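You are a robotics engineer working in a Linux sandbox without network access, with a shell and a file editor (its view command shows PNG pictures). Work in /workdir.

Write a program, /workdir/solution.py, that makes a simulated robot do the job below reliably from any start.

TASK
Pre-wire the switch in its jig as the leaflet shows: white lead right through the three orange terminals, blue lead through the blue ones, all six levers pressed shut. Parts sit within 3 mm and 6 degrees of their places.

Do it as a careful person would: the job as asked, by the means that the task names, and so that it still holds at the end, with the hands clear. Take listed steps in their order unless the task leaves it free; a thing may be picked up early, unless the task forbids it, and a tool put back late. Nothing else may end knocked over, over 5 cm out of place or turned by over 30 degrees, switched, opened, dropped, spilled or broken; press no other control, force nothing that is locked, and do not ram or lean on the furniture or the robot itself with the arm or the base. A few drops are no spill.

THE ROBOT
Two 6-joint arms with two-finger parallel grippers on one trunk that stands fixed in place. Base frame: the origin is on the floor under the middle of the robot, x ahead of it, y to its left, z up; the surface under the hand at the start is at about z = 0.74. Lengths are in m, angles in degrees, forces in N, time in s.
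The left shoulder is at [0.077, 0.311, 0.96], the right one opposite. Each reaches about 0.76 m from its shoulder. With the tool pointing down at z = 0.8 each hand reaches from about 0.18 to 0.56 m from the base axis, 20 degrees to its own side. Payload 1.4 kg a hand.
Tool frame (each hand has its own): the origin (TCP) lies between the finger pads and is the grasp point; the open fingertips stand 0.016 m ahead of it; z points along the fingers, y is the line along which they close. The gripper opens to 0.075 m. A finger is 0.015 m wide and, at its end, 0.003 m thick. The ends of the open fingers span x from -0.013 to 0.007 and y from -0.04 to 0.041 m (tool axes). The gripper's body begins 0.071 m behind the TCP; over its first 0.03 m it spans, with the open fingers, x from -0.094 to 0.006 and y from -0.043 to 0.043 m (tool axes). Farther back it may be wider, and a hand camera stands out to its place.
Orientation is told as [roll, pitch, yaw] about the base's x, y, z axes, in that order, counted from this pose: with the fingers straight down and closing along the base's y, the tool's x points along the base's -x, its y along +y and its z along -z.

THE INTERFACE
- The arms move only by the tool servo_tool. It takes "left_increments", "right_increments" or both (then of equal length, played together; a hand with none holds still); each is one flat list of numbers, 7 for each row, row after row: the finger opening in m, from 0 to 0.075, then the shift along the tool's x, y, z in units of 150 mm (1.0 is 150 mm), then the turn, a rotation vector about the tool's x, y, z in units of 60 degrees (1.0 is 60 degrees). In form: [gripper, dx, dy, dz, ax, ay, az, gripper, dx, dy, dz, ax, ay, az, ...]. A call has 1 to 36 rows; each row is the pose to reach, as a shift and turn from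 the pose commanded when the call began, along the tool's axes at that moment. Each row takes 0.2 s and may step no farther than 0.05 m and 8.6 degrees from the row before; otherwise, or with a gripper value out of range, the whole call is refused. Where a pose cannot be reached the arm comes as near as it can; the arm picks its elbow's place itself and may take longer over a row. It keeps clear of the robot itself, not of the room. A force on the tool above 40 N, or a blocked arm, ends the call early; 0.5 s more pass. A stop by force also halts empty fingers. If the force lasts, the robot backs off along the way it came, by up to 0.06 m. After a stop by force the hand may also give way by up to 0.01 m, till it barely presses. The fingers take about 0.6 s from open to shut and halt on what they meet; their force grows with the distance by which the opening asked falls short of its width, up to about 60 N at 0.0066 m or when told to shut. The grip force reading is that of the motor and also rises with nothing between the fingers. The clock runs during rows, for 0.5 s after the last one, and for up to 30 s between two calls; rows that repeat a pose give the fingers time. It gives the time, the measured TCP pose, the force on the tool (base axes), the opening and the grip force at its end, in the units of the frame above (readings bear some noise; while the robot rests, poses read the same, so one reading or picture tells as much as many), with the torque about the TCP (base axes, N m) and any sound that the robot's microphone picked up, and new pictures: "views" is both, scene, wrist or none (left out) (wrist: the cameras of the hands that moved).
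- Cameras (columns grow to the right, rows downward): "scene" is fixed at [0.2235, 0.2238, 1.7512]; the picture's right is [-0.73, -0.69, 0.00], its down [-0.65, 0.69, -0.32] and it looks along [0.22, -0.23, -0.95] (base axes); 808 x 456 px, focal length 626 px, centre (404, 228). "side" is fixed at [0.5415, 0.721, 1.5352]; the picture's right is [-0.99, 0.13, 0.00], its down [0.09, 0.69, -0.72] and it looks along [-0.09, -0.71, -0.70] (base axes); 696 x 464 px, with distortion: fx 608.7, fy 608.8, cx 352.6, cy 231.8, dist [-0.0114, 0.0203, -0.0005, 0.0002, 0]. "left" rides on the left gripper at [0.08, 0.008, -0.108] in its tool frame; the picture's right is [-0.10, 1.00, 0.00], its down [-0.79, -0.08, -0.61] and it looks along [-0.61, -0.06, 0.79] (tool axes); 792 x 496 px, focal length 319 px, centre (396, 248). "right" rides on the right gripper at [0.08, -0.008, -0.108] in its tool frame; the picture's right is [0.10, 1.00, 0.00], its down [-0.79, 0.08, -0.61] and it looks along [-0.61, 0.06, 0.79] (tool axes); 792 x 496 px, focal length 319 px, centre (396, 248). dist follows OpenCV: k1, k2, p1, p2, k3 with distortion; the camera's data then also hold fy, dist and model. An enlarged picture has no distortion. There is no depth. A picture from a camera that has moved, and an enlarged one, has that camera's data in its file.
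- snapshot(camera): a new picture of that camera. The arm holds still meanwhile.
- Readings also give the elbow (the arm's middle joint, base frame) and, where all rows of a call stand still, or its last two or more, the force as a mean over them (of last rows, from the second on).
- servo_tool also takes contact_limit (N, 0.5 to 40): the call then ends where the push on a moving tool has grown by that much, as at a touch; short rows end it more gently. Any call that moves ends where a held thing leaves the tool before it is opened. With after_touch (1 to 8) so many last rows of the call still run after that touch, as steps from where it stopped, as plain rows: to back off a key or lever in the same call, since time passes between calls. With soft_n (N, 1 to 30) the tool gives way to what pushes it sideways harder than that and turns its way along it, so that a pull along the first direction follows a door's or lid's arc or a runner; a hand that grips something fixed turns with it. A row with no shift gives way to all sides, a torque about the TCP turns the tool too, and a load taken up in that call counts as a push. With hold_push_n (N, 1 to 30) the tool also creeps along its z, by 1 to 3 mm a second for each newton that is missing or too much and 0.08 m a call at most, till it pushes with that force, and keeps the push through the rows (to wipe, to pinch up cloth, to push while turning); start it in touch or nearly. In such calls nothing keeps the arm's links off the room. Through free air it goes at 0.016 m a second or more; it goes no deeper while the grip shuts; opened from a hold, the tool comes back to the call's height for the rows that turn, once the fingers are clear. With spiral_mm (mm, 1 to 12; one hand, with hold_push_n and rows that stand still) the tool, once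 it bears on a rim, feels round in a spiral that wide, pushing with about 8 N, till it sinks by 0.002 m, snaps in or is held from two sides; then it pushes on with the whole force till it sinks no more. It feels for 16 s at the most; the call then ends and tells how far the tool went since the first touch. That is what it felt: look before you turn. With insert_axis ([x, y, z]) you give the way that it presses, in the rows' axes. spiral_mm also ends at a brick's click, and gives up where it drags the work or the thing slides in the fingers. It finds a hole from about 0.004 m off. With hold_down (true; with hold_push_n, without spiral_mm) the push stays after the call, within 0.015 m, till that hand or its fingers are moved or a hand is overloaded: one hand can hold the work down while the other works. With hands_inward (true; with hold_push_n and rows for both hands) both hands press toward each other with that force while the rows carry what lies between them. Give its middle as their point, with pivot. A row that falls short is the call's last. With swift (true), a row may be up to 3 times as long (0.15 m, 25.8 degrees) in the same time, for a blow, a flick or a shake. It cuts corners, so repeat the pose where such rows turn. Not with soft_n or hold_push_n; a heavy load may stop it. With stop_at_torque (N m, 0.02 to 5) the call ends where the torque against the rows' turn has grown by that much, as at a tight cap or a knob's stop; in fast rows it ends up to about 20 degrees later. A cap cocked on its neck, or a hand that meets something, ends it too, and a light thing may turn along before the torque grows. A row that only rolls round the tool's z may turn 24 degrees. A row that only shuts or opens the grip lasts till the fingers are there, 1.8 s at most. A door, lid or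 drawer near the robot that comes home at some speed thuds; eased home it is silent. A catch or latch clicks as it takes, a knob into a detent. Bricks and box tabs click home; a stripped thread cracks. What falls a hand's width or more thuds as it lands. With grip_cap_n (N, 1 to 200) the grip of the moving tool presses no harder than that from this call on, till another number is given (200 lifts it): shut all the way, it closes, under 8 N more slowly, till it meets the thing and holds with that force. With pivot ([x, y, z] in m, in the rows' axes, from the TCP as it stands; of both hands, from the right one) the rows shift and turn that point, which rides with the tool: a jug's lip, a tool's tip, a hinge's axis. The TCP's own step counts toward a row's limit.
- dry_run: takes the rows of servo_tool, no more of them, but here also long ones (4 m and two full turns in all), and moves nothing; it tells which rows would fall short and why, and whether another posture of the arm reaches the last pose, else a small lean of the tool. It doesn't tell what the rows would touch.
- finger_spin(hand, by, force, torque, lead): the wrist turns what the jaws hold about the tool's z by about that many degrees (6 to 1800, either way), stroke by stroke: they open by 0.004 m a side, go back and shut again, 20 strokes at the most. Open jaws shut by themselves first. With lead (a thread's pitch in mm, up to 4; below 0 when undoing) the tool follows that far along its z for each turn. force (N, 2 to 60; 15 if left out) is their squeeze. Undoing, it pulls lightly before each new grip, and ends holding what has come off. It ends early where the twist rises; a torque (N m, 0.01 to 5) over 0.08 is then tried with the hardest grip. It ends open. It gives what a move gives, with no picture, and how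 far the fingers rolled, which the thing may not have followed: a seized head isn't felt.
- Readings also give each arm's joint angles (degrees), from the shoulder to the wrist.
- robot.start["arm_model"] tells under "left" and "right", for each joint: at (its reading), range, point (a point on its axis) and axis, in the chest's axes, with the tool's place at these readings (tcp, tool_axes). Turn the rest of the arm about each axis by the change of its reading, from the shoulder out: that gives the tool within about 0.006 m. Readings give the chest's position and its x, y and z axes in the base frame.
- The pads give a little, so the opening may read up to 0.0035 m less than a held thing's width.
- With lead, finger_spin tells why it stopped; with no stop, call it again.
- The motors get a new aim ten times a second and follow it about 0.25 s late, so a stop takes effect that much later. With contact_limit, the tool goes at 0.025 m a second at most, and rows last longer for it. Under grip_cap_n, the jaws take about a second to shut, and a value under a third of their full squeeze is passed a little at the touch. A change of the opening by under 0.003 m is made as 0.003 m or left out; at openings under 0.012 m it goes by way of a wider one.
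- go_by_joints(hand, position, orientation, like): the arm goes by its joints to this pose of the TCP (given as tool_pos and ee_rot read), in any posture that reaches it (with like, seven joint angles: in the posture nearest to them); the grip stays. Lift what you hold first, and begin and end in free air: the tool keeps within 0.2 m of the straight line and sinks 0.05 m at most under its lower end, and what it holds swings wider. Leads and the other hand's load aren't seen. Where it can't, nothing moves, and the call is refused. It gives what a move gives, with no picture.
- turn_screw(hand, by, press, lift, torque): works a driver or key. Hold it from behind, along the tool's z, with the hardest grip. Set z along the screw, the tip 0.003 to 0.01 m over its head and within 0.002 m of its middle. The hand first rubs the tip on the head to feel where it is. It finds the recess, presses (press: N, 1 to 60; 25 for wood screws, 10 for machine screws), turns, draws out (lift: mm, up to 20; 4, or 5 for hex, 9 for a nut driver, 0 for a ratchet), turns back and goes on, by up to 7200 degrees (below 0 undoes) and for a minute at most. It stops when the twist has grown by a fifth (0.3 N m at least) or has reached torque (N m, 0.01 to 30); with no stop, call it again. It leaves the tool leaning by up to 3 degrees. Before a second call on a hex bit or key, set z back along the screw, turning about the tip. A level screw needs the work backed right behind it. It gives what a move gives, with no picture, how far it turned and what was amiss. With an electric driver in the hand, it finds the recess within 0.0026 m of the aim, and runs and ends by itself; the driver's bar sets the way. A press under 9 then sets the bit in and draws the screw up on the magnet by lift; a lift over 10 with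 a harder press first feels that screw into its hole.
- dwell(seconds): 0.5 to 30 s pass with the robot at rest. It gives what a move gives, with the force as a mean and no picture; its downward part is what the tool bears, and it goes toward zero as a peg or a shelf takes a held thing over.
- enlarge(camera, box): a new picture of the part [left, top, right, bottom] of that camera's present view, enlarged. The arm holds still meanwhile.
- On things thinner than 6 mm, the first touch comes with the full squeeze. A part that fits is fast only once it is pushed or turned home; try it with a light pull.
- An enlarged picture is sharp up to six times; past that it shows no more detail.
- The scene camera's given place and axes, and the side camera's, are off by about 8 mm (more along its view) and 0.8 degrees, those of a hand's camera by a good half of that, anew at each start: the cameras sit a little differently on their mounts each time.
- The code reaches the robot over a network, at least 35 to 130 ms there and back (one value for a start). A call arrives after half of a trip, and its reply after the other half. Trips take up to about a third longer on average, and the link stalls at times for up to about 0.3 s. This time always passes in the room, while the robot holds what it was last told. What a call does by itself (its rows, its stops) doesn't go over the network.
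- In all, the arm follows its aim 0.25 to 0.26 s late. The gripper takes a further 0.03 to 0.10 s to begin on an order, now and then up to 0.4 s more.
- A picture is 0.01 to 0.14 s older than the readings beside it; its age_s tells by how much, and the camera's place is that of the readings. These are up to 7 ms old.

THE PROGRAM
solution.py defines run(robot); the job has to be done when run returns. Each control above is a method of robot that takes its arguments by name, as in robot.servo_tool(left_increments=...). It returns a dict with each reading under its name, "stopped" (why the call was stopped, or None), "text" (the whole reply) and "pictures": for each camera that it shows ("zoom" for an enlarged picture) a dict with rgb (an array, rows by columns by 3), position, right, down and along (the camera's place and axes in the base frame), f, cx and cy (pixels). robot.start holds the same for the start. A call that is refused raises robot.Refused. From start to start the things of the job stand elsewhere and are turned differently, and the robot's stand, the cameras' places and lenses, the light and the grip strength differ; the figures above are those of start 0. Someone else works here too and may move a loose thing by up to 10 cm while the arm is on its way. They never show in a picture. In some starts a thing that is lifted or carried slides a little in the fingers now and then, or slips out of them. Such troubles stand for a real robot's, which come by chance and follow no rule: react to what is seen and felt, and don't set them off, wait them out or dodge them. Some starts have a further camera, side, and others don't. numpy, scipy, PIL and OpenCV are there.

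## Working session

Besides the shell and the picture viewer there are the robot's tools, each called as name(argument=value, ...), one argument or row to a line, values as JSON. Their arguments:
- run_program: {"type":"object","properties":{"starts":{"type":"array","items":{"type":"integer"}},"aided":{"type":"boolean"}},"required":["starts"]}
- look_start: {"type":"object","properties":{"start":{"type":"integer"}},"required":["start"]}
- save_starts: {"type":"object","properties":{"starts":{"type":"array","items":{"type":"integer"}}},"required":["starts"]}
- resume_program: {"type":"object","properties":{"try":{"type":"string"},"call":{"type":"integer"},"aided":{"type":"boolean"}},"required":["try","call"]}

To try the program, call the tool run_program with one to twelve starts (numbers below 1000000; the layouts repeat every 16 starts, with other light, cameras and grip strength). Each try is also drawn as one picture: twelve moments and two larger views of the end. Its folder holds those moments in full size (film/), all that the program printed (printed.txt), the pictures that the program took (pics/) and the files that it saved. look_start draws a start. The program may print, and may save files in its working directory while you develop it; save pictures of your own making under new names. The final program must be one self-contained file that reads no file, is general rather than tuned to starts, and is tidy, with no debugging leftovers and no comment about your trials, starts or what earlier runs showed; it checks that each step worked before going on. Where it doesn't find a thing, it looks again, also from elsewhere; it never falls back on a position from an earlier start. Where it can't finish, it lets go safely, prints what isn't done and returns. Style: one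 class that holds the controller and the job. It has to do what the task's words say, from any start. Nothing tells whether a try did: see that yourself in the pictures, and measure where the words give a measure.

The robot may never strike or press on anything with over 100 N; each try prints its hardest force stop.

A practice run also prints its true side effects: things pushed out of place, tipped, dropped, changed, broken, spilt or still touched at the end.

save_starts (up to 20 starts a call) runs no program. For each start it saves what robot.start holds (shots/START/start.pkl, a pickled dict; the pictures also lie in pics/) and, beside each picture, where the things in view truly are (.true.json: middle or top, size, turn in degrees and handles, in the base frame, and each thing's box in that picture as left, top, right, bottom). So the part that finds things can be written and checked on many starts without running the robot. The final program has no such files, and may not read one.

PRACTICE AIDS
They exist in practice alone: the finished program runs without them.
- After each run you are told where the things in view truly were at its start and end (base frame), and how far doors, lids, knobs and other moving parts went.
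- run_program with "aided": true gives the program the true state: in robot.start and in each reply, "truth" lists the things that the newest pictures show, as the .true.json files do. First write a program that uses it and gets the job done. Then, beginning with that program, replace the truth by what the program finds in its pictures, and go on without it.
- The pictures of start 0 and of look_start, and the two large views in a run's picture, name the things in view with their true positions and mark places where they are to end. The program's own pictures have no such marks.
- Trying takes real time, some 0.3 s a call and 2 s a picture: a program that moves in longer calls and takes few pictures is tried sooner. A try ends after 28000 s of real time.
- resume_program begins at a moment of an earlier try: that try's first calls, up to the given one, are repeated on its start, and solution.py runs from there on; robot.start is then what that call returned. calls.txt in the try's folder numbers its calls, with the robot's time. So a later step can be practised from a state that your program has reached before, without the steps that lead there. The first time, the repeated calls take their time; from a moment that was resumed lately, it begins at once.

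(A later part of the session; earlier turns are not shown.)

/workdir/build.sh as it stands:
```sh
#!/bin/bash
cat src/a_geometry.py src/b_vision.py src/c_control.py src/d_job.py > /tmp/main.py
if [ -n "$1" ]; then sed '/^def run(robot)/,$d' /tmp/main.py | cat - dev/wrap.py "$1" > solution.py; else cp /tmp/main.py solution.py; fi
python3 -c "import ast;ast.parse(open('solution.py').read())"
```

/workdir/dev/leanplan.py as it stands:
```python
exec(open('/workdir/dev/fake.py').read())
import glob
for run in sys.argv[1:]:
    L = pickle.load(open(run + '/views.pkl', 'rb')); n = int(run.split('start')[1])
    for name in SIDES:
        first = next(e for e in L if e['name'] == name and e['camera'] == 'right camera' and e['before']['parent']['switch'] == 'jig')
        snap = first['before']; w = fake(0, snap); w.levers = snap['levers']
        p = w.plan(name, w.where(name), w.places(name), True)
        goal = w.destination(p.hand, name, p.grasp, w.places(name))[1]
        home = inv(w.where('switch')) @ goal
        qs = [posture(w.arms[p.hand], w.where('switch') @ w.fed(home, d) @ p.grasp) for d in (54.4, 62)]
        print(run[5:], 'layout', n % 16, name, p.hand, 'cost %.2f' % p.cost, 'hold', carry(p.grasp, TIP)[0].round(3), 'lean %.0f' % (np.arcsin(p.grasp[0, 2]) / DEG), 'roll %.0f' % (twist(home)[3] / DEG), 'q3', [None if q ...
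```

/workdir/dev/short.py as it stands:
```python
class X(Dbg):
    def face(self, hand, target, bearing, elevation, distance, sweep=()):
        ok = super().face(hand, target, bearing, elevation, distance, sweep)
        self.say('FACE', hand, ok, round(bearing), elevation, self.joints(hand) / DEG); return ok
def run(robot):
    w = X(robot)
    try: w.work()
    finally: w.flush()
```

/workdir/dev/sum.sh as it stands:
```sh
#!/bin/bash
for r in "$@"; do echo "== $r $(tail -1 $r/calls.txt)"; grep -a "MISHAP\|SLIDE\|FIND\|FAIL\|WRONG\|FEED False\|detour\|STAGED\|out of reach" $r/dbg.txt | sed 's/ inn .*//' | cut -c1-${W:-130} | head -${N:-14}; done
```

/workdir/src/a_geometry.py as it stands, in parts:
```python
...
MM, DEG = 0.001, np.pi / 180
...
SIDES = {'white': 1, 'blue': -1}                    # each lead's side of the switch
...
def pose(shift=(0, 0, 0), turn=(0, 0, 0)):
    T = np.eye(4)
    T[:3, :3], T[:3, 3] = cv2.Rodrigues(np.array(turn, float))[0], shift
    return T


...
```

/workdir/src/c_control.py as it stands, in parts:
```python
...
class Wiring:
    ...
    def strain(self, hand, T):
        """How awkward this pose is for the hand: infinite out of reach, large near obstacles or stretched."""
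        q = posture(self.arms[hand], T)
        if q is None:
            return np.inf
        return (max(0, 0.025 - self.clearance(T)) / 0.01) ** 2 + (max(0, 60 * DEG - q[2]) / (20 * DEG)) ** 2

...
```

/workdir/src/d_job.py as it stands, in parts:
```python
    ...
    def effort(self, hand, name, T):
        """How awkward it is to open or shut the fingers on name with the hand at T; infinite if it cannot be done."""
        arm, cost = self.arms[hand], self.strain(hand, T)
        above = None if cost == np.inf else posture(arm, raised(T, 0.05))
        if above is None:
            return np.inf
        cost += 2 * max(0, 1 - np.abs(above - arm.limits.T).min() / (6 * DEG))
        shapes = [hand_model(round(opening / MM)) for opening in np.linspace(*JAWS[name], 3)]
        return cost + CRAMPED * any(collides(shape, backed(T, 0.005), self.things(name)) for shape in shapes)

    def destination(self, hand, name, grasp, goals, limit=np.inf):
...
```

```bash
cd /workdir && python3 - <<'EOF'
def sub(path, old, new):
    s = open(path).read(); assert s.count(old) == 1, (path, old); open(path, 'w').write(s.replace(old, new))
sub('src/d_job.py', """        cost += 2 * max(0, 1 - np.abs(above - arm.limits.T).min() / (6 * DEG))
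""", """        cost += 2 * max(0, 1 - np.abs(above - arm.limits.T).min() / (6 * DEG))
        if name in SIDES:
            cost += min(self.strain(hand, T @ pose((-SPARE, 0, 0))), 2)
""")
sub('src/a_geometry.py', """AIMS = """, """SPARE = 15 * MM                                     # reach that a hand with a lead should have left, to push it home
AIMS = """)
sub('dev/leanplan.py', "first = next(e for e in L if e['name'] == name and e['camera'] == 'right camera' and e['before']['parent']['switch'] == 'jig')",
    "first = next((e for e in L if e['name'] == name and e['camera'] == 'right camera' and e['before']['parent']['switch'] == 'jig'), None)\n        if first is None: continue")
EOF
python3 dev/leanplan.py runs/069_start{312,520,536,521,537} runs/045_start3{01,02,03,04,05,06,07,08,09,10,11} runs/058_start34{6,7,8} runs/055_start33{1,2,3,4} runs/060_start518 2>&1 | tail -50
```

```text
069_start312 layout 8 white right cost 3.00 hold 0.033 lean -10 roll 30 q3 [66, 63]
069_start312 layout 8 blue right cost 2.39 hold 0.033 lean -0 roll 30 q3 [56, 52]
069_start520 layout 8 white right cost 3.00 hold 0.033 lean -10 roll 30 q3 [67, 64]
069_start520 layout 8 blue right cost 2.35 hold 0.033 lean -0 roll 30 q3 [56, 53]
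069_start536 layout 8 white right cost 3.00 hold 0.033 lean -10 roll 30 q3 [67, 64]
069_start536 layout 8 blue right cost 2.31 hold 0.033 lean -0 roll 30 q3 [57, 53]
069_start521 layout 9 white right cost 2.00 hold 0.033 lean -0 roll 30 q3 [69, 66]
069_start521 layout 9 blue right cost 1.45 hold 0.033 lean -0 roll 20 q3 [60, 57]
069_start537 layout 9 white right cost 2.00 hold 0.033 lean -0 roll 30 q3 [68, 65]
069_start537 layout 9 blue right cost 1.45 hold 0.033 lean -0 roll 20 q3 [60, 57]
045_start301 layout 13 white right cost 0.76 hold 0.033 lean -0 roll 10 q3 [58, 56]
045_start301 layout 13 blue right cost 0.67 hold 0.033 lean -0 roll 10 q3 [69, 67]
045_start302 layout 14 white right cost 0.67 hold 0.033 lean -0 roll 10 q3 [68, 65]
045_start302 layout 14 blue right cost 0.11 hold 0.033 lean -0 roll 0 q3 [59, 56]
045_start303 layout 15 white right cost 1.33 hold 0.033 lean -0 roll 20 q3 [65, 63]
045_start303 layout 15 blue right cost 0.94 hold 0.033 lean -0 roll 10 q3 [56, 53]
045_start304 layout 0 white right cost 1.21 hold 0.033 lean -0 roll 10 q3 [54, 50]
045_start304 layout 0 blue right cost 0.67 hold 0.033 lean -0 roll 10 q3 [65, 63]
045_start306 layout 2 white right cost 0.00 hold 0.033 lean -0 roll 0 q3 [68, 67]
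045_start306 layout 2 blue right cost 0.00 hold 0.033 lean -0 roll 0 q3 [78, 76]
045_start307 layout 3 white right cost 1.33 hold 0.033 lean -0 roll 20 q3 [68, 66]
045_start307 layout 3 blue right cost 0.78 hold 0.033 lean -0 roll 10 q3 [59, 56]
045_start308 layout 4 white right cost 1.96 hold 0.033 lean -0 roll 20 q3 [53, 50]
045_start308 layout 4 blue right cost 1.35 hold 0.033 lean -0 roll 20 q3 [63, 61]
045_start309 layout 5 white right cost 0.67 hold 0.033 lean -0 roll 10 q3 [71, 69]
045_start309 layout 5 blue right cost 0.02 hold 0.033 lean -0 roll 0 q3 [62, 60]
045_start310 layout 6 white right cost 1.35 hold 0.033 lean -0 roll 20 q3 [62, 60]
045_start310 layout 6 blue right cost 1.31 hold 0.033 lean -0 roll 10 q3 [52, 49]
045_start311 layout 7 white right cost 0.75 hold 0.033 lean -0 roll 10 q3 [59, 57]
045_start311 layout 7 blue right cost 0.67 hold 0.033 lean -0 roll 10 q3 [70, 68]
058_start346 layout 10 white right cost 0.70 hold 0.033 lean -0 roll 10 q3 [62, 59]
058_start346 layout 10 blue right cost 0.67 hold 0.033 lean -0 roll 10 q3 [71, 68]
058_start347 layout 11 white right cost 0.67 hold 0.033 lean -0 roll 10 q3 [64, 62]
058_start347 layout 11 blue right cost 0.34 hold 0.033 lean -0 roll 0 q3 [55, 52]
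058_start348 layout 12 white right cost 0.40 hold 0.033 lean -0 roll 0 q3 [54, 51]
058_start348 layout 12 blue right cost 0.00 hold 0.033 lean -0 roll 0 q3 [65, 63]
055_start332 layout 12 white right cost 0.40 hold 0.033 lean -0 roll 0 q3 [54, 51]
055_start332 layout 12 blue right cost 0.00 hold 0.033 lean -0 roll 0 q3 [65, 63]
055_start333 layout 13 white right cost 0.80 hold 0.033 lean -0 roll 10 q3 [58, 55]
055_start333 layout 13 blue right cost 0.67 hold 0.033 lean -0 roll 10 q3 [68, 67]
055_start334 layout 14 white right cost 0.67 hold 0.033 lean -0 roll 10 q3 [68, 66]
055_start334 layout 14 blue right cost 0.13 hold 0.033 lean -0 roll 0 q3 [58, 56]
060_start518 layout 6 white right cost 1.35 hold 0.033 lean -0 roll 20 q3 [62, 60]
060_start518 layout 6 blue right cost 1.30 hold 0.033 lean -0 roll 10 q3 [52, 49]
```

```bash
cd /workdir && ./build.sh dev/short.py && awk 'length > 120' /tmp/main.py
```

```text
(no output)
```

run_program(
  starts=[312,552,521,537,518,533],
  aided=true,
)

```text
start 312: the program ran to its end; ended at 450 s after 292 calls; force stops 0; side effects: none; picture: runs/070_start312/film.png
truly, at the start (base frame, m): lever-terminal switch middle [0.496, 0.293, 0.754], turned 73.0 degrees; white bridge lead middle [0.502, -0.09, 0.765], turned -90.0 degrees; blue bridge lead middle [0.458, -0.09, 0.765], turned -90.0 degrees; third orange terminal lever middle [0.482, 0.277, 0.776], turned to 60.0 degrees (shut 0.0, open 60.0); second orange terminal lever middle [0.487, 0.296, 0.776], turned to 60.0 degrees (shut 0.0, open 60.0); third blue terminal lever middle [0.5, 0.272, 0.776], turned to 60.0 degrees (shut 0.0, open 60.0); first orange terminal lever middle [0.493, 0.315, 0.776], turned to 60.0 degrees (shut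 0.0, open 60.0); second blue terminal lever middle [0.505, 0.29, 0.776], turned to 60.0 degrees (shut 0.0, open 60.0); first blue terminal lever middle [0.511, 0.309, 0.776], turned to 60.0 degrees (shut 0.0, open 60.0); cream switch module middle [0.47, 0.38, 0.757], turned -90.0 degrees; white socket module middle [0.47, 0.435, 0.757], turned -90.0 degrees; white pigtail middle [0.562, 0.418, 0.788], turned -90.0 degrees; yellow pigtail middle [0.598, 0.386, 0.788], turned -90.0 degrees; brown pigtail middle [0.562, 0.452, 0.788], turned -90.0 degrees; grey bell push module middle [0.47, 0.49, 0.757], turned -90.0 degrees; black pigtail middle [0.598, 0.418, 0.788], turned -90.0 degrees
truly, at the end (base frame, m): lever-terminal switch middle [0.525, 0.1, 0.772], turned -91.0 degrees; white bridge lead middle [0.535, 0.07, 0.781], turned -91.0 degrees; blue bridge lead middle [0.513, 0.07, 0.781], turned -91.0 degrees; white socket module middle [0.47, 0.435, 0.757], turned -90.0 degrees; grey bell push module middle [0.47, 0.49, 0.757], turned -90.0 degrees; cream switch module middle [0.47, 0.38, 0.757], turned -90.0 degrees; brown pigtail middle [0.562, 0.452, 0.788], turned -90.0 degrees; red pigtail middle [0.561, 0.484, 0.788], turned -90.0 degrees; white pigtail middle [0.562, 0.418, 0.788], turned -90.0 degrees; green pigtail middle [0.597, 0.45, 0.788], turned -90.0 degrees; blue pigtail middle [0.597, 0.483, 0.788], turned -90.0 degrees; black pigtail middle [0.598, 0.418, 0.788], turned -90.0 degrees; yellow pigtail middle [0.598, 0.386, 0.788], turned -90.0 degrees; third blue terminal lever middle [0.511, 0.12, 0.787], turned to 0.1 degrees (shut 0.0, open 60.0)
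truly, parts that move: third orange terminal lever turns from 0 (shut) to 60 (open) degrees: 60 at the start, 0 to 60 on the way, 0 at the end; second orange terminal lever turns from 0 (shut) to 60 (open) degrees: 60 at the start, 0 to 60 on the way, -0 at the end; third blue terminal lever turns from 0 (shut) to 60 (open) degrees: 60 at the start, 0 to 60 on the way, 0.1 at the end; first orange terminal lever turns from 0 (shut) to 60 (open) degrees: 60 at the start, 0 to 60 on the way, -0 at the end; second blue terminal lever turns from 0 (shut) to 60 (open) degrees: 60 at the start, 0 to 60 on the way, 0 at the end; first blue terminal lever turns from 0 (shut) to 60 (open) degrees: 60 at the start, 0 to 60 on the way, 0 at the end

start 552: the program ran to its end; ended at 387 s after 242 calls; force stops 0; side effects: none; picture: runs/070_start552/film.png
truly, at the start (base frame, m): lever-terminal switch middle [0.496, 0.293, 0.754], turned 73.0 degrees; white bridge lead middle [0.502, -0.09, 0.765], turned -90.0 degrees; blue bridge lead middle [0.458, -0.09, 0.765], turned -90.0 degrees; grey bell push module middle [0.47, 0.49, 0.757], turned -90.0 degrees; white socket module middle [0.47, 0.435, 0.757], turned -90.0 degrees; cream switch module middle [0.47, 0.38, 0.757], turned -90.0 degrees; first orange terminal lever middle [0.493, 0.315, 0.776], turned to 60.0 degrees (shut 0.0, open 60.0); second orange terminal lever middle [0.487, 0.296, 0.776], turned to 60.0 degrees (shut 0.0, open 60.0); red pigtail middle [0.561, 0.484, 0.788], turned -90.0 degrees; brown pigtail middle [0.561, 0.453, 0.788], turned -90.0 degrees; third orange terminal lever middle [0.481, 0.277, 0.776], turned to 60.0 degrees (shut 0.0, open 60.0); white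 pigtail middle [0.562, 0.418, 0.788], turned -90.0 degrees; first blue terminal lever middle [0.511, 0.309, 0.776], turned to 60.0 degrees (shut 0.0, open 60.0); second blue terminal lever middle [0.505, 0.291, 0.776], turned to 60.0 degrees (shut 0.0, open 60.0); third blue terminal lever middle [0.499, 0.272, 0.776], turned to 60.0 degrees (shut 0.0, open 60.0); blue pigtail middle [0.597, 0.484, 0.788], turned -90.0 degrees
truly, at the end (base frame, m): lever-terminal switch middle [0.525, 0.101, 0.772], turned -90.0 degrees; white bridge lead middle [0.536, 0.07, 0.781], turned -90.0 degrees; blue bridge lead middle [0.515, 0.07, 0.781], turned -90.0 degrees; white socket module middle [0.47, 0.435, 0.757], turned -90.0 degrees; grey bell push module middle [0.47, 0.49, 0.757], turned -90.0 degrees; cream switch module middle [0.47, 0.38, 0.757], turned -90.0 degrees; brown pigtail middle [0.561, 0.453, 0.788], turned -90.0 degrees; red pigtail middle [0.561, 0.484, 0.788], turned -90.0 degrees; white pigtail middle [0.562, 0.418, 0.788], turned -90.0 degrees; green pigtail middle [0.597, 0.45, 0.788], turned -90.0 degrees; blue pigtail middle [0.597, 0.484, 0.788], turned -90.0 degrees; black pigtail middle [0.598, 0.418, 0.788], turned -90.0 degrees; yellow pigtail middle [0.598, 0.386, 0.788], turned -90.0 degrees
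truly, parts that move: first orange terminal lever turns from 0 (shut) to 60 (open) degrees: 60 at the start, 0 to 60 on the way, -0 at the end; second orange terminal lever turns from 0 (shut) to 60 (open) degrees: 60 at the start, 0 to 60 on the way, -0 at the end; third orange terminal lever turns from 0 (shut) to 60 (open) degrees: 60 at the start, 0 to 60 on the way, -0 at the end; first blue terminal lever turns from 0 (shut) to 60 (open) degrees: 60 at the start, 0 to 60 on the way, 0 at the end; second blue terminal lever turns from 0 (shut) to 60 (open) degrees: 60 at the start, 0 to 60 on the way, 0 at the end; third blue terminal lever turns from 0 (shut) to 60 (open) degrees: 60 at the start, 0 to 60 on the way, 0 at the end
Mishap: the left hand fell short

start 521: the program ran to its end; ended at 404 s after 244 calls; force stops 0; side effects: none; picture: runs/070_start521/film.png
truly, at the start (base frame, m): lever-terminal switch middle [0.502, 0.3, 0.754], turned 178.0 degrees; white bridge lead middle [0.452, -0.09, 0.765], turned -90.0 degrees; blue bridge lead middle [0.408, -0.09, 0.765], turned -90.0 degrees; grey bell push module middle [0.42, 0.49, 0.757], turned -90.0 degrees; white socket module middle [0.42, 0.435, 0.757], turned -90.0 degrees; cream switch module middle [0.42, 0.38, 0.757], turned -90.0 degrees; red pigtail middle [0.511, 0.484, 0.788], turned -90.0 degrees; brown pigtail middle [0.512, 0.452, 0.788], turned -90.0 degrees; white pigtail middle [0.512, 0.418, 0.788], turned -90.0 degrees; first blue terminal lever middle [0.482, 0.31, 0.776], turned to 60.0 degrees (shut 0.0, open 60.0); blue pigtail middle [0.547, 0.483, 0.788], turned -90.0 degrees; green pigtail middle [0.547, 0.45, 0.788], turned -90.0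 degrees; first orange terminal lever middle [0.482, 0.291, 0.776], turned to 60.0 degrees (shut 0.0, open 60.0); black pigtail middle [0.548, 0.418, 0.788], turned -90.0 degrees; second blue terminal lever middle [0.502, 0.309, 0.776], turned to 60.0 degrees (shut 0.0, open 60.0); yellow pigtail middle [0.548, 0.386, 0.788], turned -90.0 degrees
truly, at the end (base frame, m): lever-terminal switch middle [0.475, 0.1, 0.772], turned -90.0 degrees; white bridge lead middle [0.485, 0.069, 0.781], turned -91.0 degrees; blue bridge lead middle [0.464, 0.069, 0.781], turned -91.0 degrees; white socket module middle [0.42, 0.435, 0.757], turned -90.0 degrees; grey bell push module middle [0.42, 0.49, 0.757], turned -90.0 degrees; cream switch module middle [0.42, 0.38, 0.757], turned -90.0 degrees; brown pigtail middle [0.512, 0.452, 0.788], turned -90.0 degrees; red pigtail middle [0.511, 0.484, 0.788], turned -90.0 degrees; white pigtail middle [0.512, 0.418, 0.788], turned -90.0 degrees; green pigtail middle [0.547, 0.45, 0.788], turned -90.0 degrees; blue pigtail middle [0.547, 0.483, 0.788], turned -90.0 degrees; black pigtail middle [0.548, 0.418, 0.788], turned -90.0 degrees; yellow pigtail middle [0.548, 0.386, 0.788], turned -90.0 degrees; third blue terminal lever middle [0.461, 0.12, 0.787], turned to 0.0 degrees (shut 0.0, open 60.0); third orange terminal lever middle [0.489, 0.12, 0.787], turned to 0.0 degrees (shut 0.0, open 60.0); second blue terminal lever middle [0.461, 0.1, 0.787], turned to 0.0 degrees (shut 0.0, open 60.0)
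truly, parts that move: first blue terminal lever turns from 0 (shut) to 60 (open) degrees: 60 at the start, 0 to 60 on the way, 0 at the end; first orange terminal lever turns from 0 (shut) to 60 (open) degrees: 60 at the start, 0 to 60 on the way, -0 at the end; second blue terminal lever turns from 0 (shut) to 60 (open) degrees: 60 at the start, 0 to 60 on the way, 0 at the end; second orange terminal lever turns from 0 (shut) to 60 (open) degrees: 60 at the start, 0 to 60 on the way, -0 at the end; third orange terminal lever turns from 0 (shut) to 60 (open) degrees: 60 at the start, 0 to 60 on the way, 0 at the end; third blue terminal lever turns from 0 (shut) to 60 (open) degrees: 60 at the start, 0 to 60 on the way, 0 at the end
Mishap: the left hand fell short

start 537: the program ran to its end; ended at 395 s after 253 calls; force stops 0; side effects: none; picture: runs/070_start537/film.png
truly, at the start (base frame, m): lever-terminal switch middle [0.501, 0.3, 0.754], turned 178.0 degrees; white bridge lead middle [0.452, -0.09, 0.765], turned -90.0 degrees; blue bridge lead middle [0.408, -0.09, 0.765], turned -90.0 degrees; grey bell push module middle [0.42, 0.49, 0.757], turned -90.0 degrees; white socket module middle [0.42, 0.435, 0.757], turned -90.0 degrees; cream switch module middle [0.42, 0.38, 0.757], turned -90.0 degrees; red pigtail middle [0.511, 0.484, 0.788], turned -90.0 degrees; brown pigtail middle [0.511, 0.452, 0.788], turned -90.0 degrees; white pigtail middle [0.512, 0.418, 0.788], turned -90.0 degrees; first blue terminal lever middle [0.482, 0.31, 0.776], turned to 60.0 degrees (shut 0.0, open 60.0); blue pigtail middle [0.547, 0.484, 0.788], turned -90.0 degrees; green pigtail middle [0.547, 0.45, 0.788], turned -90.0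 degrees; first orange terminal lever middle [0.482, 0.291, 0.776], turned to 60.0 degrees (shut 0.0, open 60.0); black pigtail middle [0.548, 0.418, 0.788], turned -90.0 degrees; second blue terminal lever middle [0.502, 0.309, 0.776], turned to 60.0 degrees (shut 0.0, open 60.0); yellow pigtail middle [0.548, 0.386, 0.788], turned -90.0 degrees
truly, at the end (base frame, m): lever-terminal switch middle [0.475, 0.101, 0.772], turned -90.0 degrees; white bridge lead middle [0.486, 0.07, 0.781], turned -91.0 degrees; blue bridge lead middle [0.464, 0.07, 0.781], turned -91.0 degrees; white socket module middle [0.42, 0.435, 0.757], turned -90.0 degrees; grey bell push module middle [0.42, 0.49, 0.757], turned -90.0 degrees; cream switch module middle [0.42, 0.38, 0.757], turned -90.0 degrees; brown pigtail middle [0.511, 0.452, 0.788], turned -90.0 degrees; red pigtail middle [0.511, 0.484, 0.788], turned -90.0 degrees; white pigtail middle [0.512, 0.418, 0.788], turned -90.0 degrees; green pigtail middle [0.547, 0.45, 0.788], turned -90.0 degrees; blue pigtail middle [0.547, 0.484, 0.788], turned -90.0 degrees; black pigtail middle [0.548, 0.418, 0.788], turned -90.0 degrees; yellow pigtail middle [0.548, 0.386, 0.788], turned -90.0 degrees; third blue terminal lever middle [0.462, 0.12, 0.787], turned to 0.0 degrees (shut 0.0, open 60.0); third orange terminal lever middle [0.489, 0.12, 0.787], turned to -0.0 degrees (shut 0.0, open 60.0); second blue terminal lever middle [0.462, 0.101, 0.787], turned to 0.0 degrees (shut 0.0, open 60.0)
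truly, parts that move: first blue terminal lever turns from 0 (shut) to 60 (open) degrees: 60 at the start, 0 to 60 on the way, 0 at the end; first orange terminal lever turns from 0 (shut) to 60 (open) degrees: 60 at the start, 0 to 60 on the way, -0 at the end; second blue terminal lever turns from 0 (shut) to 60 (open) degrees: 60 at the start, 0 to 60 on the way, 0 at the end; second orange terminal lever turns from 0 (shut) to 60 (open) degrees: 60 at the start, 0 to 60 on the way, -0 at the end; third orange terminal lever turns from 0 (shut) to 60 (open) degrees: 60 at the start, 0 to 60 on the way, -0 at the end; third blue terminal lever turns from 0 (shut) to 60 (open) degrees: 60 at the start, 0 to 60 on the way, 0 at the end
Mishap: the left hand fell short

start 518: the program ran to its end; ended at 430 s after 259 calls; force stops 0; side effects: none; picture: runs/070_start518/film.png
truly, at the start (base frame, m): lever-terminal switch middle [0.567, 0.193, 0.754], turned 163.0 degrees; white bridge lead middle [0.502, -0.19, 0.765], turned -90.0 degrees; blue bridge lead middle [0.458, -0.19, 0.765], turned -90.0 degrees; grey bell push module middle [0.47, 0.39, 0.757], turned -90.0 degrees; white socket module middle [0.47, 0.335, 0.757], turned -90.0 degrees; cream switch module middle [0.47, 0.28, 0.757], turned -90.0 degrees; red pigtail middle [0.561, 0.384, 0.788], turned -90.0 degrees; brown pigtail middle [0.562, 0.353, 0.788], turned -90.0 degrees; white pigtail middle [0.562, 0.318, 0.788], turned -90.0 degrees; blue pigtail middle [0.597, 0.384, 0.788], turned -90.0 degrees; green pigtail middle [0.597, 0.35, 0.788], turned -90.0 degrees; black pigtail middle [0.598, 0.318, 0.788], turned -90.0 degrees; yellow pigtail middle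 [0.598, 0.286, 0.788], turned -90.0 degrees; white face plate middle [0.49, 0.705, 0.757], turned -90.0 degrees; first blue terminal lever middle [0.552, 0.207, 0.776], turned to 60.0 degrees (shut 0.0, open 60.0); first orange terminal lever middle [0.546, 0.19, 0.776], turned to 60.0 degrees (shut 0.0, open 60.0)
truly, at the end (base frame, m): lever-terminal switch middle [0.525, 0.001, 0.772], turned -91.0 degrees; white bridge lead middle [0.535, -0.03, 0.781], turned -92.0 degrees; blue bridge lead middle [0.513, -0.03, 0.781], turned -91.0 degrees; grey bell push module middle [0.47, 0.39, 0.757], turned -90.0 degrees; white socket module middle [0.47, 0.335, 0.757], turned -90.0 degrees; cream switch module middle [0.47, 0.28, 0.757], turned -90.0 degrees; red pigtail middle [0.561, 0.384, 0.788], turned -90.0 degrees; brown pigtail middle [0.562, 0.353, 0.788], turned -90.0 degrees; white pigtail middle [0.562, 0.318, 0.788], turned -90.0 degrees; blue pigtail middle [0.597, 0.384, 0.788], turned -90.0 degrees; green pigtail middle [0.597, 0.35, 0.788], turned -90.0 degrees; white face plate middle [0.49, 0.705, 0.757], turned -90.0 degrees; first blue terminal lever middle [0.511, -0.019, 0.787], turned to 0.0 degrees (shut 0.0, open 60.0); black pigtail middle [0.598, 0.318, 0.788], turned -90.0 degrees; second blue terminal lever middle [0.511, 0.001, 0.787], turned to 0.0 degrees (shut 0.0, open 60.0); yellow pigtail middle [0.598, 0.286, 0.788], turned -90.0 degrees
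truly, parts that move: first blue terminal lever turns from 0 (shut) to 60 (open) degrees: 60 at the start, 0 to 60 on the way, 0 at the end; first orange terminal lever turns from 0 (shut) to 60 (open) degrees: 60 at the start, 0 to 60 on the way, -0 at the end; second orange terminal lever turns from 0 (shut) to 60 (open) degrees: 60 at the start, 0 to 60 on the way, -0 at the end; third orange terminal lever turns from 0 (shut) to 60 (open) degrees: 60 at the start, 0 to 60 on the way, 0 at the end; second blue terminal lever turns from 0 (shut) to 60 (open) degrees: 60 at the start, 0 to 60 on the way, 0 at the end; third blue terminal lever turns from 0 (shut) to 60 (open) degrees: 60 at the start, 0 to 60 on the way, 0 at the end

start 533: the program ran to its end; ended at 417 s after 257 calls; force stops 0; side effects: none; picture: runs/070_start533/film.png
truly, at the start (base frame, m): lever-terminal switch middle [0.423, 0.184, 0.754], turned 98.0 degrees; white bridge lead middle [0.452, -0.19, 0.765], turned -90.0 degrees; blue bridge lead middle [0.408, -0.19, 0.765], turned -90.0 degrees; grey bell push module middle [0.42, 0.39, 0.757], turned -90.0 degrees; white socket module middle [0.42, 0.335, 0.757], turned -90.0 degrees; red pigtail middle [0.511, 0.384, 0.788], turned -90.0 degrees; cream switch module middle [0.42, 0.28, 0.757], turned -90.0 degrees; brown pigtail middle [0.512, 0.352, 0.788], turned -90.0 degrees; blue pigtail middle [0.547, 0.383, 0.788], turned -90.0 degrees; first orange terminal lever middle [0.411, 0.202, 0.776], turned to 60.0 degrees (shut 0.0, open 60.0); green pigtail middle [0.547, 0.35, 0.788], turned -90.0 degrees; first blue terminal lever middle [0.43, 0.205, 0.776], turned to 60.0 degrees (shut 0.0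, open 60.0); triple switch leaflet middle [0.65, -0.135, 0.873], turned -90.0 degrees; black pigtail middle [0.548, 0.318, 0.788], turned -90.0 degrees; second orange terminal lever middle [0.414, 0.183, 0.776], turned to 60.0 degrees (shut 0.0, open 60.0); second blue terminal lever middle [0.432, 0.185, 0.776], turned to 60.0 degrees (shut 0.0, open 60.0)
truly, at the end (base frame, m): lever-terminal switch middle [0.475, 0.001, 0.772], turned -90.0 degrees; white bridge lead middle [0.486, -0.03, 0.781], turned -91.0 degrees; blue bridge lead middle [0.464, -0.03, 0.781], turned -91.0 degrees; grey bell push module middle [0.42, 0.39, 0.757], turned -90.0 degrees; white socket module middle [0.42, 0.335, 0.757], turned -90.0 degrees; cream switch module middle [0.42, 0.28, 0.757], turned -90.0 degrees; red pigtail middle [0.511, 0.384, 0.788], turned -90.0 degrees; brown pigtail middle [0.512, 0.352, 0.788], turned -90.0 degrees; blue pigtail middle [0.547, 0.383, 0.788], turned -90.0 degrees; green pigtail middle [0.547, 0.35, 0.788], turned -90.0 degrees; black pigtail middle [0.548, 0.318, 0.788], turned -90.0 degrees; white face plate middle [0.44, 0.705, 0.757], turned -90.0 degrees; first blue terminal lever middle [0.462, -0.019, 0.787], turned to 0.0 degrees (shut 0.0, open 60.0); yellow pigtail middle [0.548, 0.286, 0.788], turned -90.0 degrees; second blue terminal lever middle [0.462, 0.001, 0.787], turned to 0.0 degrees (shut 0.0, open 60.0); first orange terminal lever middle [0.489, -0.019, 0.787], turned to -0.0 degrees (shut 0.0, open 60.0)
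truly, parts that move: first orange terminal lever turns from 0 (shut) to 60 (open) degrees: 60 at the start, 0 to 60 on the way, -0 at the end; first blue terminal lever turns from 0 (shut) to 60 (open) degrees: 60 at the start, 0 to 60 on the way, 0 at the end; second orange terminal lever turns from 0 (shut) to 60 (open) degrees: 60 at the start, 0 to 60 on the way, -0 at the end; second blue terminal lever turns from 0 (shut) to 60 (open) degrees: 60 at the start, 0 to 60 on the way, 0 at the end; third orange terminal lever turns from 0 (shut) to 60 (open) degrees: 60 at the start, 0 to 60 on the way, 0 at the end; third blue terminal lever turns from 0 (shut) to 60 (open) degrees: 60 at the start, 0 to 60 on the way, 0 at the end
```

```bash
cd /workdir && ls && dev/sum.sh runs/070_* 2>&1 | head -120
```

```text
build.sh
dev
mont.py
pics
runs
shots
solution.py
src
src_v4
src_v5
src_v6
src_v7
src_v8
src_v9
start0
== runs/070_start312 292 449.5 s snapshot
  42.1 v14 left camera jig FAIL share 0.00 n 0
  42.1 v14 left camera rack FAIL share 0.00 n 0
  44.6 v15 left camera jig FAIL share 0.00 n 0
  44.6 v15 left camera rack FAIL share 0.00 n 0
 118.0 FEED False (0, 0.3) from [-2.65  0.84  0.97] to [-8.66  0.48 -1.12]
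 140.4 FEED False (0, 0.8) from [-0.34 -0.04  1.85] to [-8.44  0.41 -0.53]
 149.1 FEED False (0.7, 0.3) from [-1.55  1.11  0.69] to [-9.94  1.2  -2.74]
 167.6 FEED False (-0.7, 0.3) from [-3.1   0.09  0.28] to [-12.01  -0.51  -0.35]
 181.1 FEED False (0, -0.3) from [-2.28 -0.33  0.13] to [-8.93  0.33 -2.52]
 351.7 SLIDE blue 3.0 
== runs/070_start518 259 430.5 s snapshot
  32.6 ROUTE switch left detour 7.6 took 3.7
  42.8 v14 left camera rack FAIL share 0.00 n 0
  45.3 v15 left camera rack FAIL share 0.00 n 0
  92.9 v24 left camera rack FAIL share 0.00 n 0
  95.3 v25 left camera rack FAIL share 0.00 n 0
== runs/070_start521 244 404.4 s snapshot
  39.1 v15 left camera rack FAIL share 0.00 n 0
  41.7 v16 left camera rack FAIL share 0.00 n 0
 105.0 REPLY ["left hand out of reach, approached as far as the arm can: row 11 (row 11: the arm would meet the robot's body; shor
 105.0 MISHAP the left hand fell short
 125.6 v38 left camera white FAIL share 0.36 n 14
 128.3 v40 left camera white FAIL share 0.00 n 0
== runs/070_start533 257 417.4 s snapshot
  32.2 ROUTE switch left detour 6.1 took 2.6
  41.0 v14 left camera rack FAIL share 0.00 n 0
  43.4 v15 left camera jig FAIL share 0.00 n 0
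  43.4 v15 left camera rack FAIL share 0.00 n 0
  77.7 v24 right camera rack FAIL share 0.00 n 0
  80.1 v25 right camera rack FAIL share 0.00 n 0
== runs/070_start537 253 395.1 s snapshot
  36.3 v14 left camera rack FAIL share 0.00 n 0
  38.7 v15 left camera rack FAIL share 0.00 n 0
  90.5 REPLY ["left hand out of reach, approached as far as the arm can: row 11 (row 11: the arm would meet the robot's body; shor
  90.5 MISHAP the left hand fell short
 114.5 v39 left camera white FAIL share 0.28 n 11
 116.9 v41 left camera white FAIL share 0.00 n 0
== runs/070_start552 242 386.8 s snapshot
  38.5 v14 left camera rack FAIL share 0.00 n 0
  40.9 v15 left camera jig FAIL share 0.92 n 11
  40.9 v15 left camera rack FAIL share 0.00 n 0
 259.8 REPLY ["left hand out of reach, approached as far as the arm can: row 11 (row 11: the arm would meet the robot's body; shor
 259.8 MISHAP the left hand fell short
```

```bash
cd /workdir && grep -aE "FACE|MISHAP|REPLY|LEVERS|PRESS|ST " runs/070_start521/dbg.txt | cut -c1-260 | head -80
```

```text
  18.3 FACE left True -26 55 [27.37 31.56 86.49 50.75 89.55  0.76]
  28.0 FACE right True 44 55 [44.85 40.24 75.63 43.63 89.91  1.35]
  32.8 LEVERS ok scene camera [60, 60, 60, 60, 60, 60] [60.0, 60.0, 60.0, 60.0, 60.0, 60.0]
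  80.7 LEVERS ok scene camera [60, 60, 60, 60, 60, 60] [60.0, 60.0, 60.0, 60.0, 60.0, 60.0]
 105.0 REPLY ["left hand out of reach, approached as far as the arm can: row 11 (row 11: the arm would meet the robot's body; short by 0.008 m and 2.0 degrees)"]
 105.0 MISHAP the left hand fell short
 105.0 FACE left False -20 32 [ 43.93 -39.71 141.74  48.28 112.07  19.47]
 108.5 FACE left True -30 45 [ -0.04  -6.09 113.54  53.78  62.5  -53.53]
 144.7 LEVERS ok scene camera [60, 60, 60, 60, 60, 60] [60.0, 60.0, 60.0, 60.0, 60.0, 60.0]
 152.6 LEVERS ok left camera [60, 60, 60, 60, 60, 60] [60.0, 60.0, 60.0, 60.0, 60.0, 60.0]
 166.7 PRESS (1, 19.5)
 174.3 ST [60, 20, 60, 60, 60, 60] [0.474, 0.101, 0.772] tilt 0
 175.7 REPLY ['heard: click']
 180.4 LEVERS ok left camera [60, 60, 0, 60, 60, 60] [60.0, 60.0, 0.4, 60.0, 60.0, 60.0]
 203.2 PRESS (1, 0)
 210.8 ST [60, 0, 60, 20, 60, 60] [0.474, 0.1, 0.772] tilt 0
 212.2 REPLY ['heard: click']
 216.9 LEVERS ok left camera [60, 0, 0, 60, 60, 60] [59.9, 0.0, 0.1, 60.0, 60.0, 60.0]
 226.9 PRESS (1, -19.5)
 234.5 ST [60, 0, 60, 0, 60, 21] [0.474, 0.101, 0.772] tilt 0
 235.7 REPLY ['heard: click']
 240.4 LEVERS ok left camera [0, 0, 0, 60, 60, 60] [0.0, 0.0, 0.0, 60.0, 60.0, 60.0]
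 245.8 LEVERS ok scene camera [0, 0, 0, 60, 60, 60] [0.0, 0.0, 0.0, 60.0, 60.0, 60.0]
 269.7 FACE left True -20 32 [ 55.76 -35.57 130.34  55.2  109.28  30.54]
 303.5 LEVERS ok scene camera [0, 0, 0, 60, 60, 60] [0.0, 0.0, 0.0, 60.0, 60.0, 60.0]
 310.9 LEVERS ok left camera [0, 0, 0, 60, 60, 60] [0.0, 0.0, 0.0, 60.0, 60.0, 60.0]
 333.1 PRESS (-1, 19.5)
 340.6 ST [20, 0, 60, 0, 60, 0] [0.476, 0.1, 0.772] tilt 0
 341.9 REPLY ['heard: click']
 346.6 LEVERS ok left camera [0, 0, 0, 60, 60, 0] [0.0, -0.0, -0.0, 60.0, 60.0, 0.0]
 357.0 PRESS (-1, 0)
 364.5 ST [0, 0, 21, 0, 60, 0] [0.475, 0.101, 0.772] tilt 0
 365.9 REPLY ['heard: click']
 370.5 LEVERS ok left camera [0, 0, 0, 60, 0, 0] [0.0, -0.0, -0.0, 60.0, 0.0, 0.0]
 384.7 PRESS (-1, -19.5)
 392.1 ST [0, 0, 0, 0, 20, 0] [0.476, 0.1, 0.772] tilt 0
 393.5 REPLY ['heard: click']
 398.2 LEVERS ok left camera [0, 0, 0, 0, 0, 0] [0.0, -0.0, -0.0, 0.0, 0.0, 0.0]
 403.7 LEVERS ok scene camera [0, 0, 0, 0, 0, 0] [0.0, -0.0, -0.0, 0.0, 0.0, 0.0]
```

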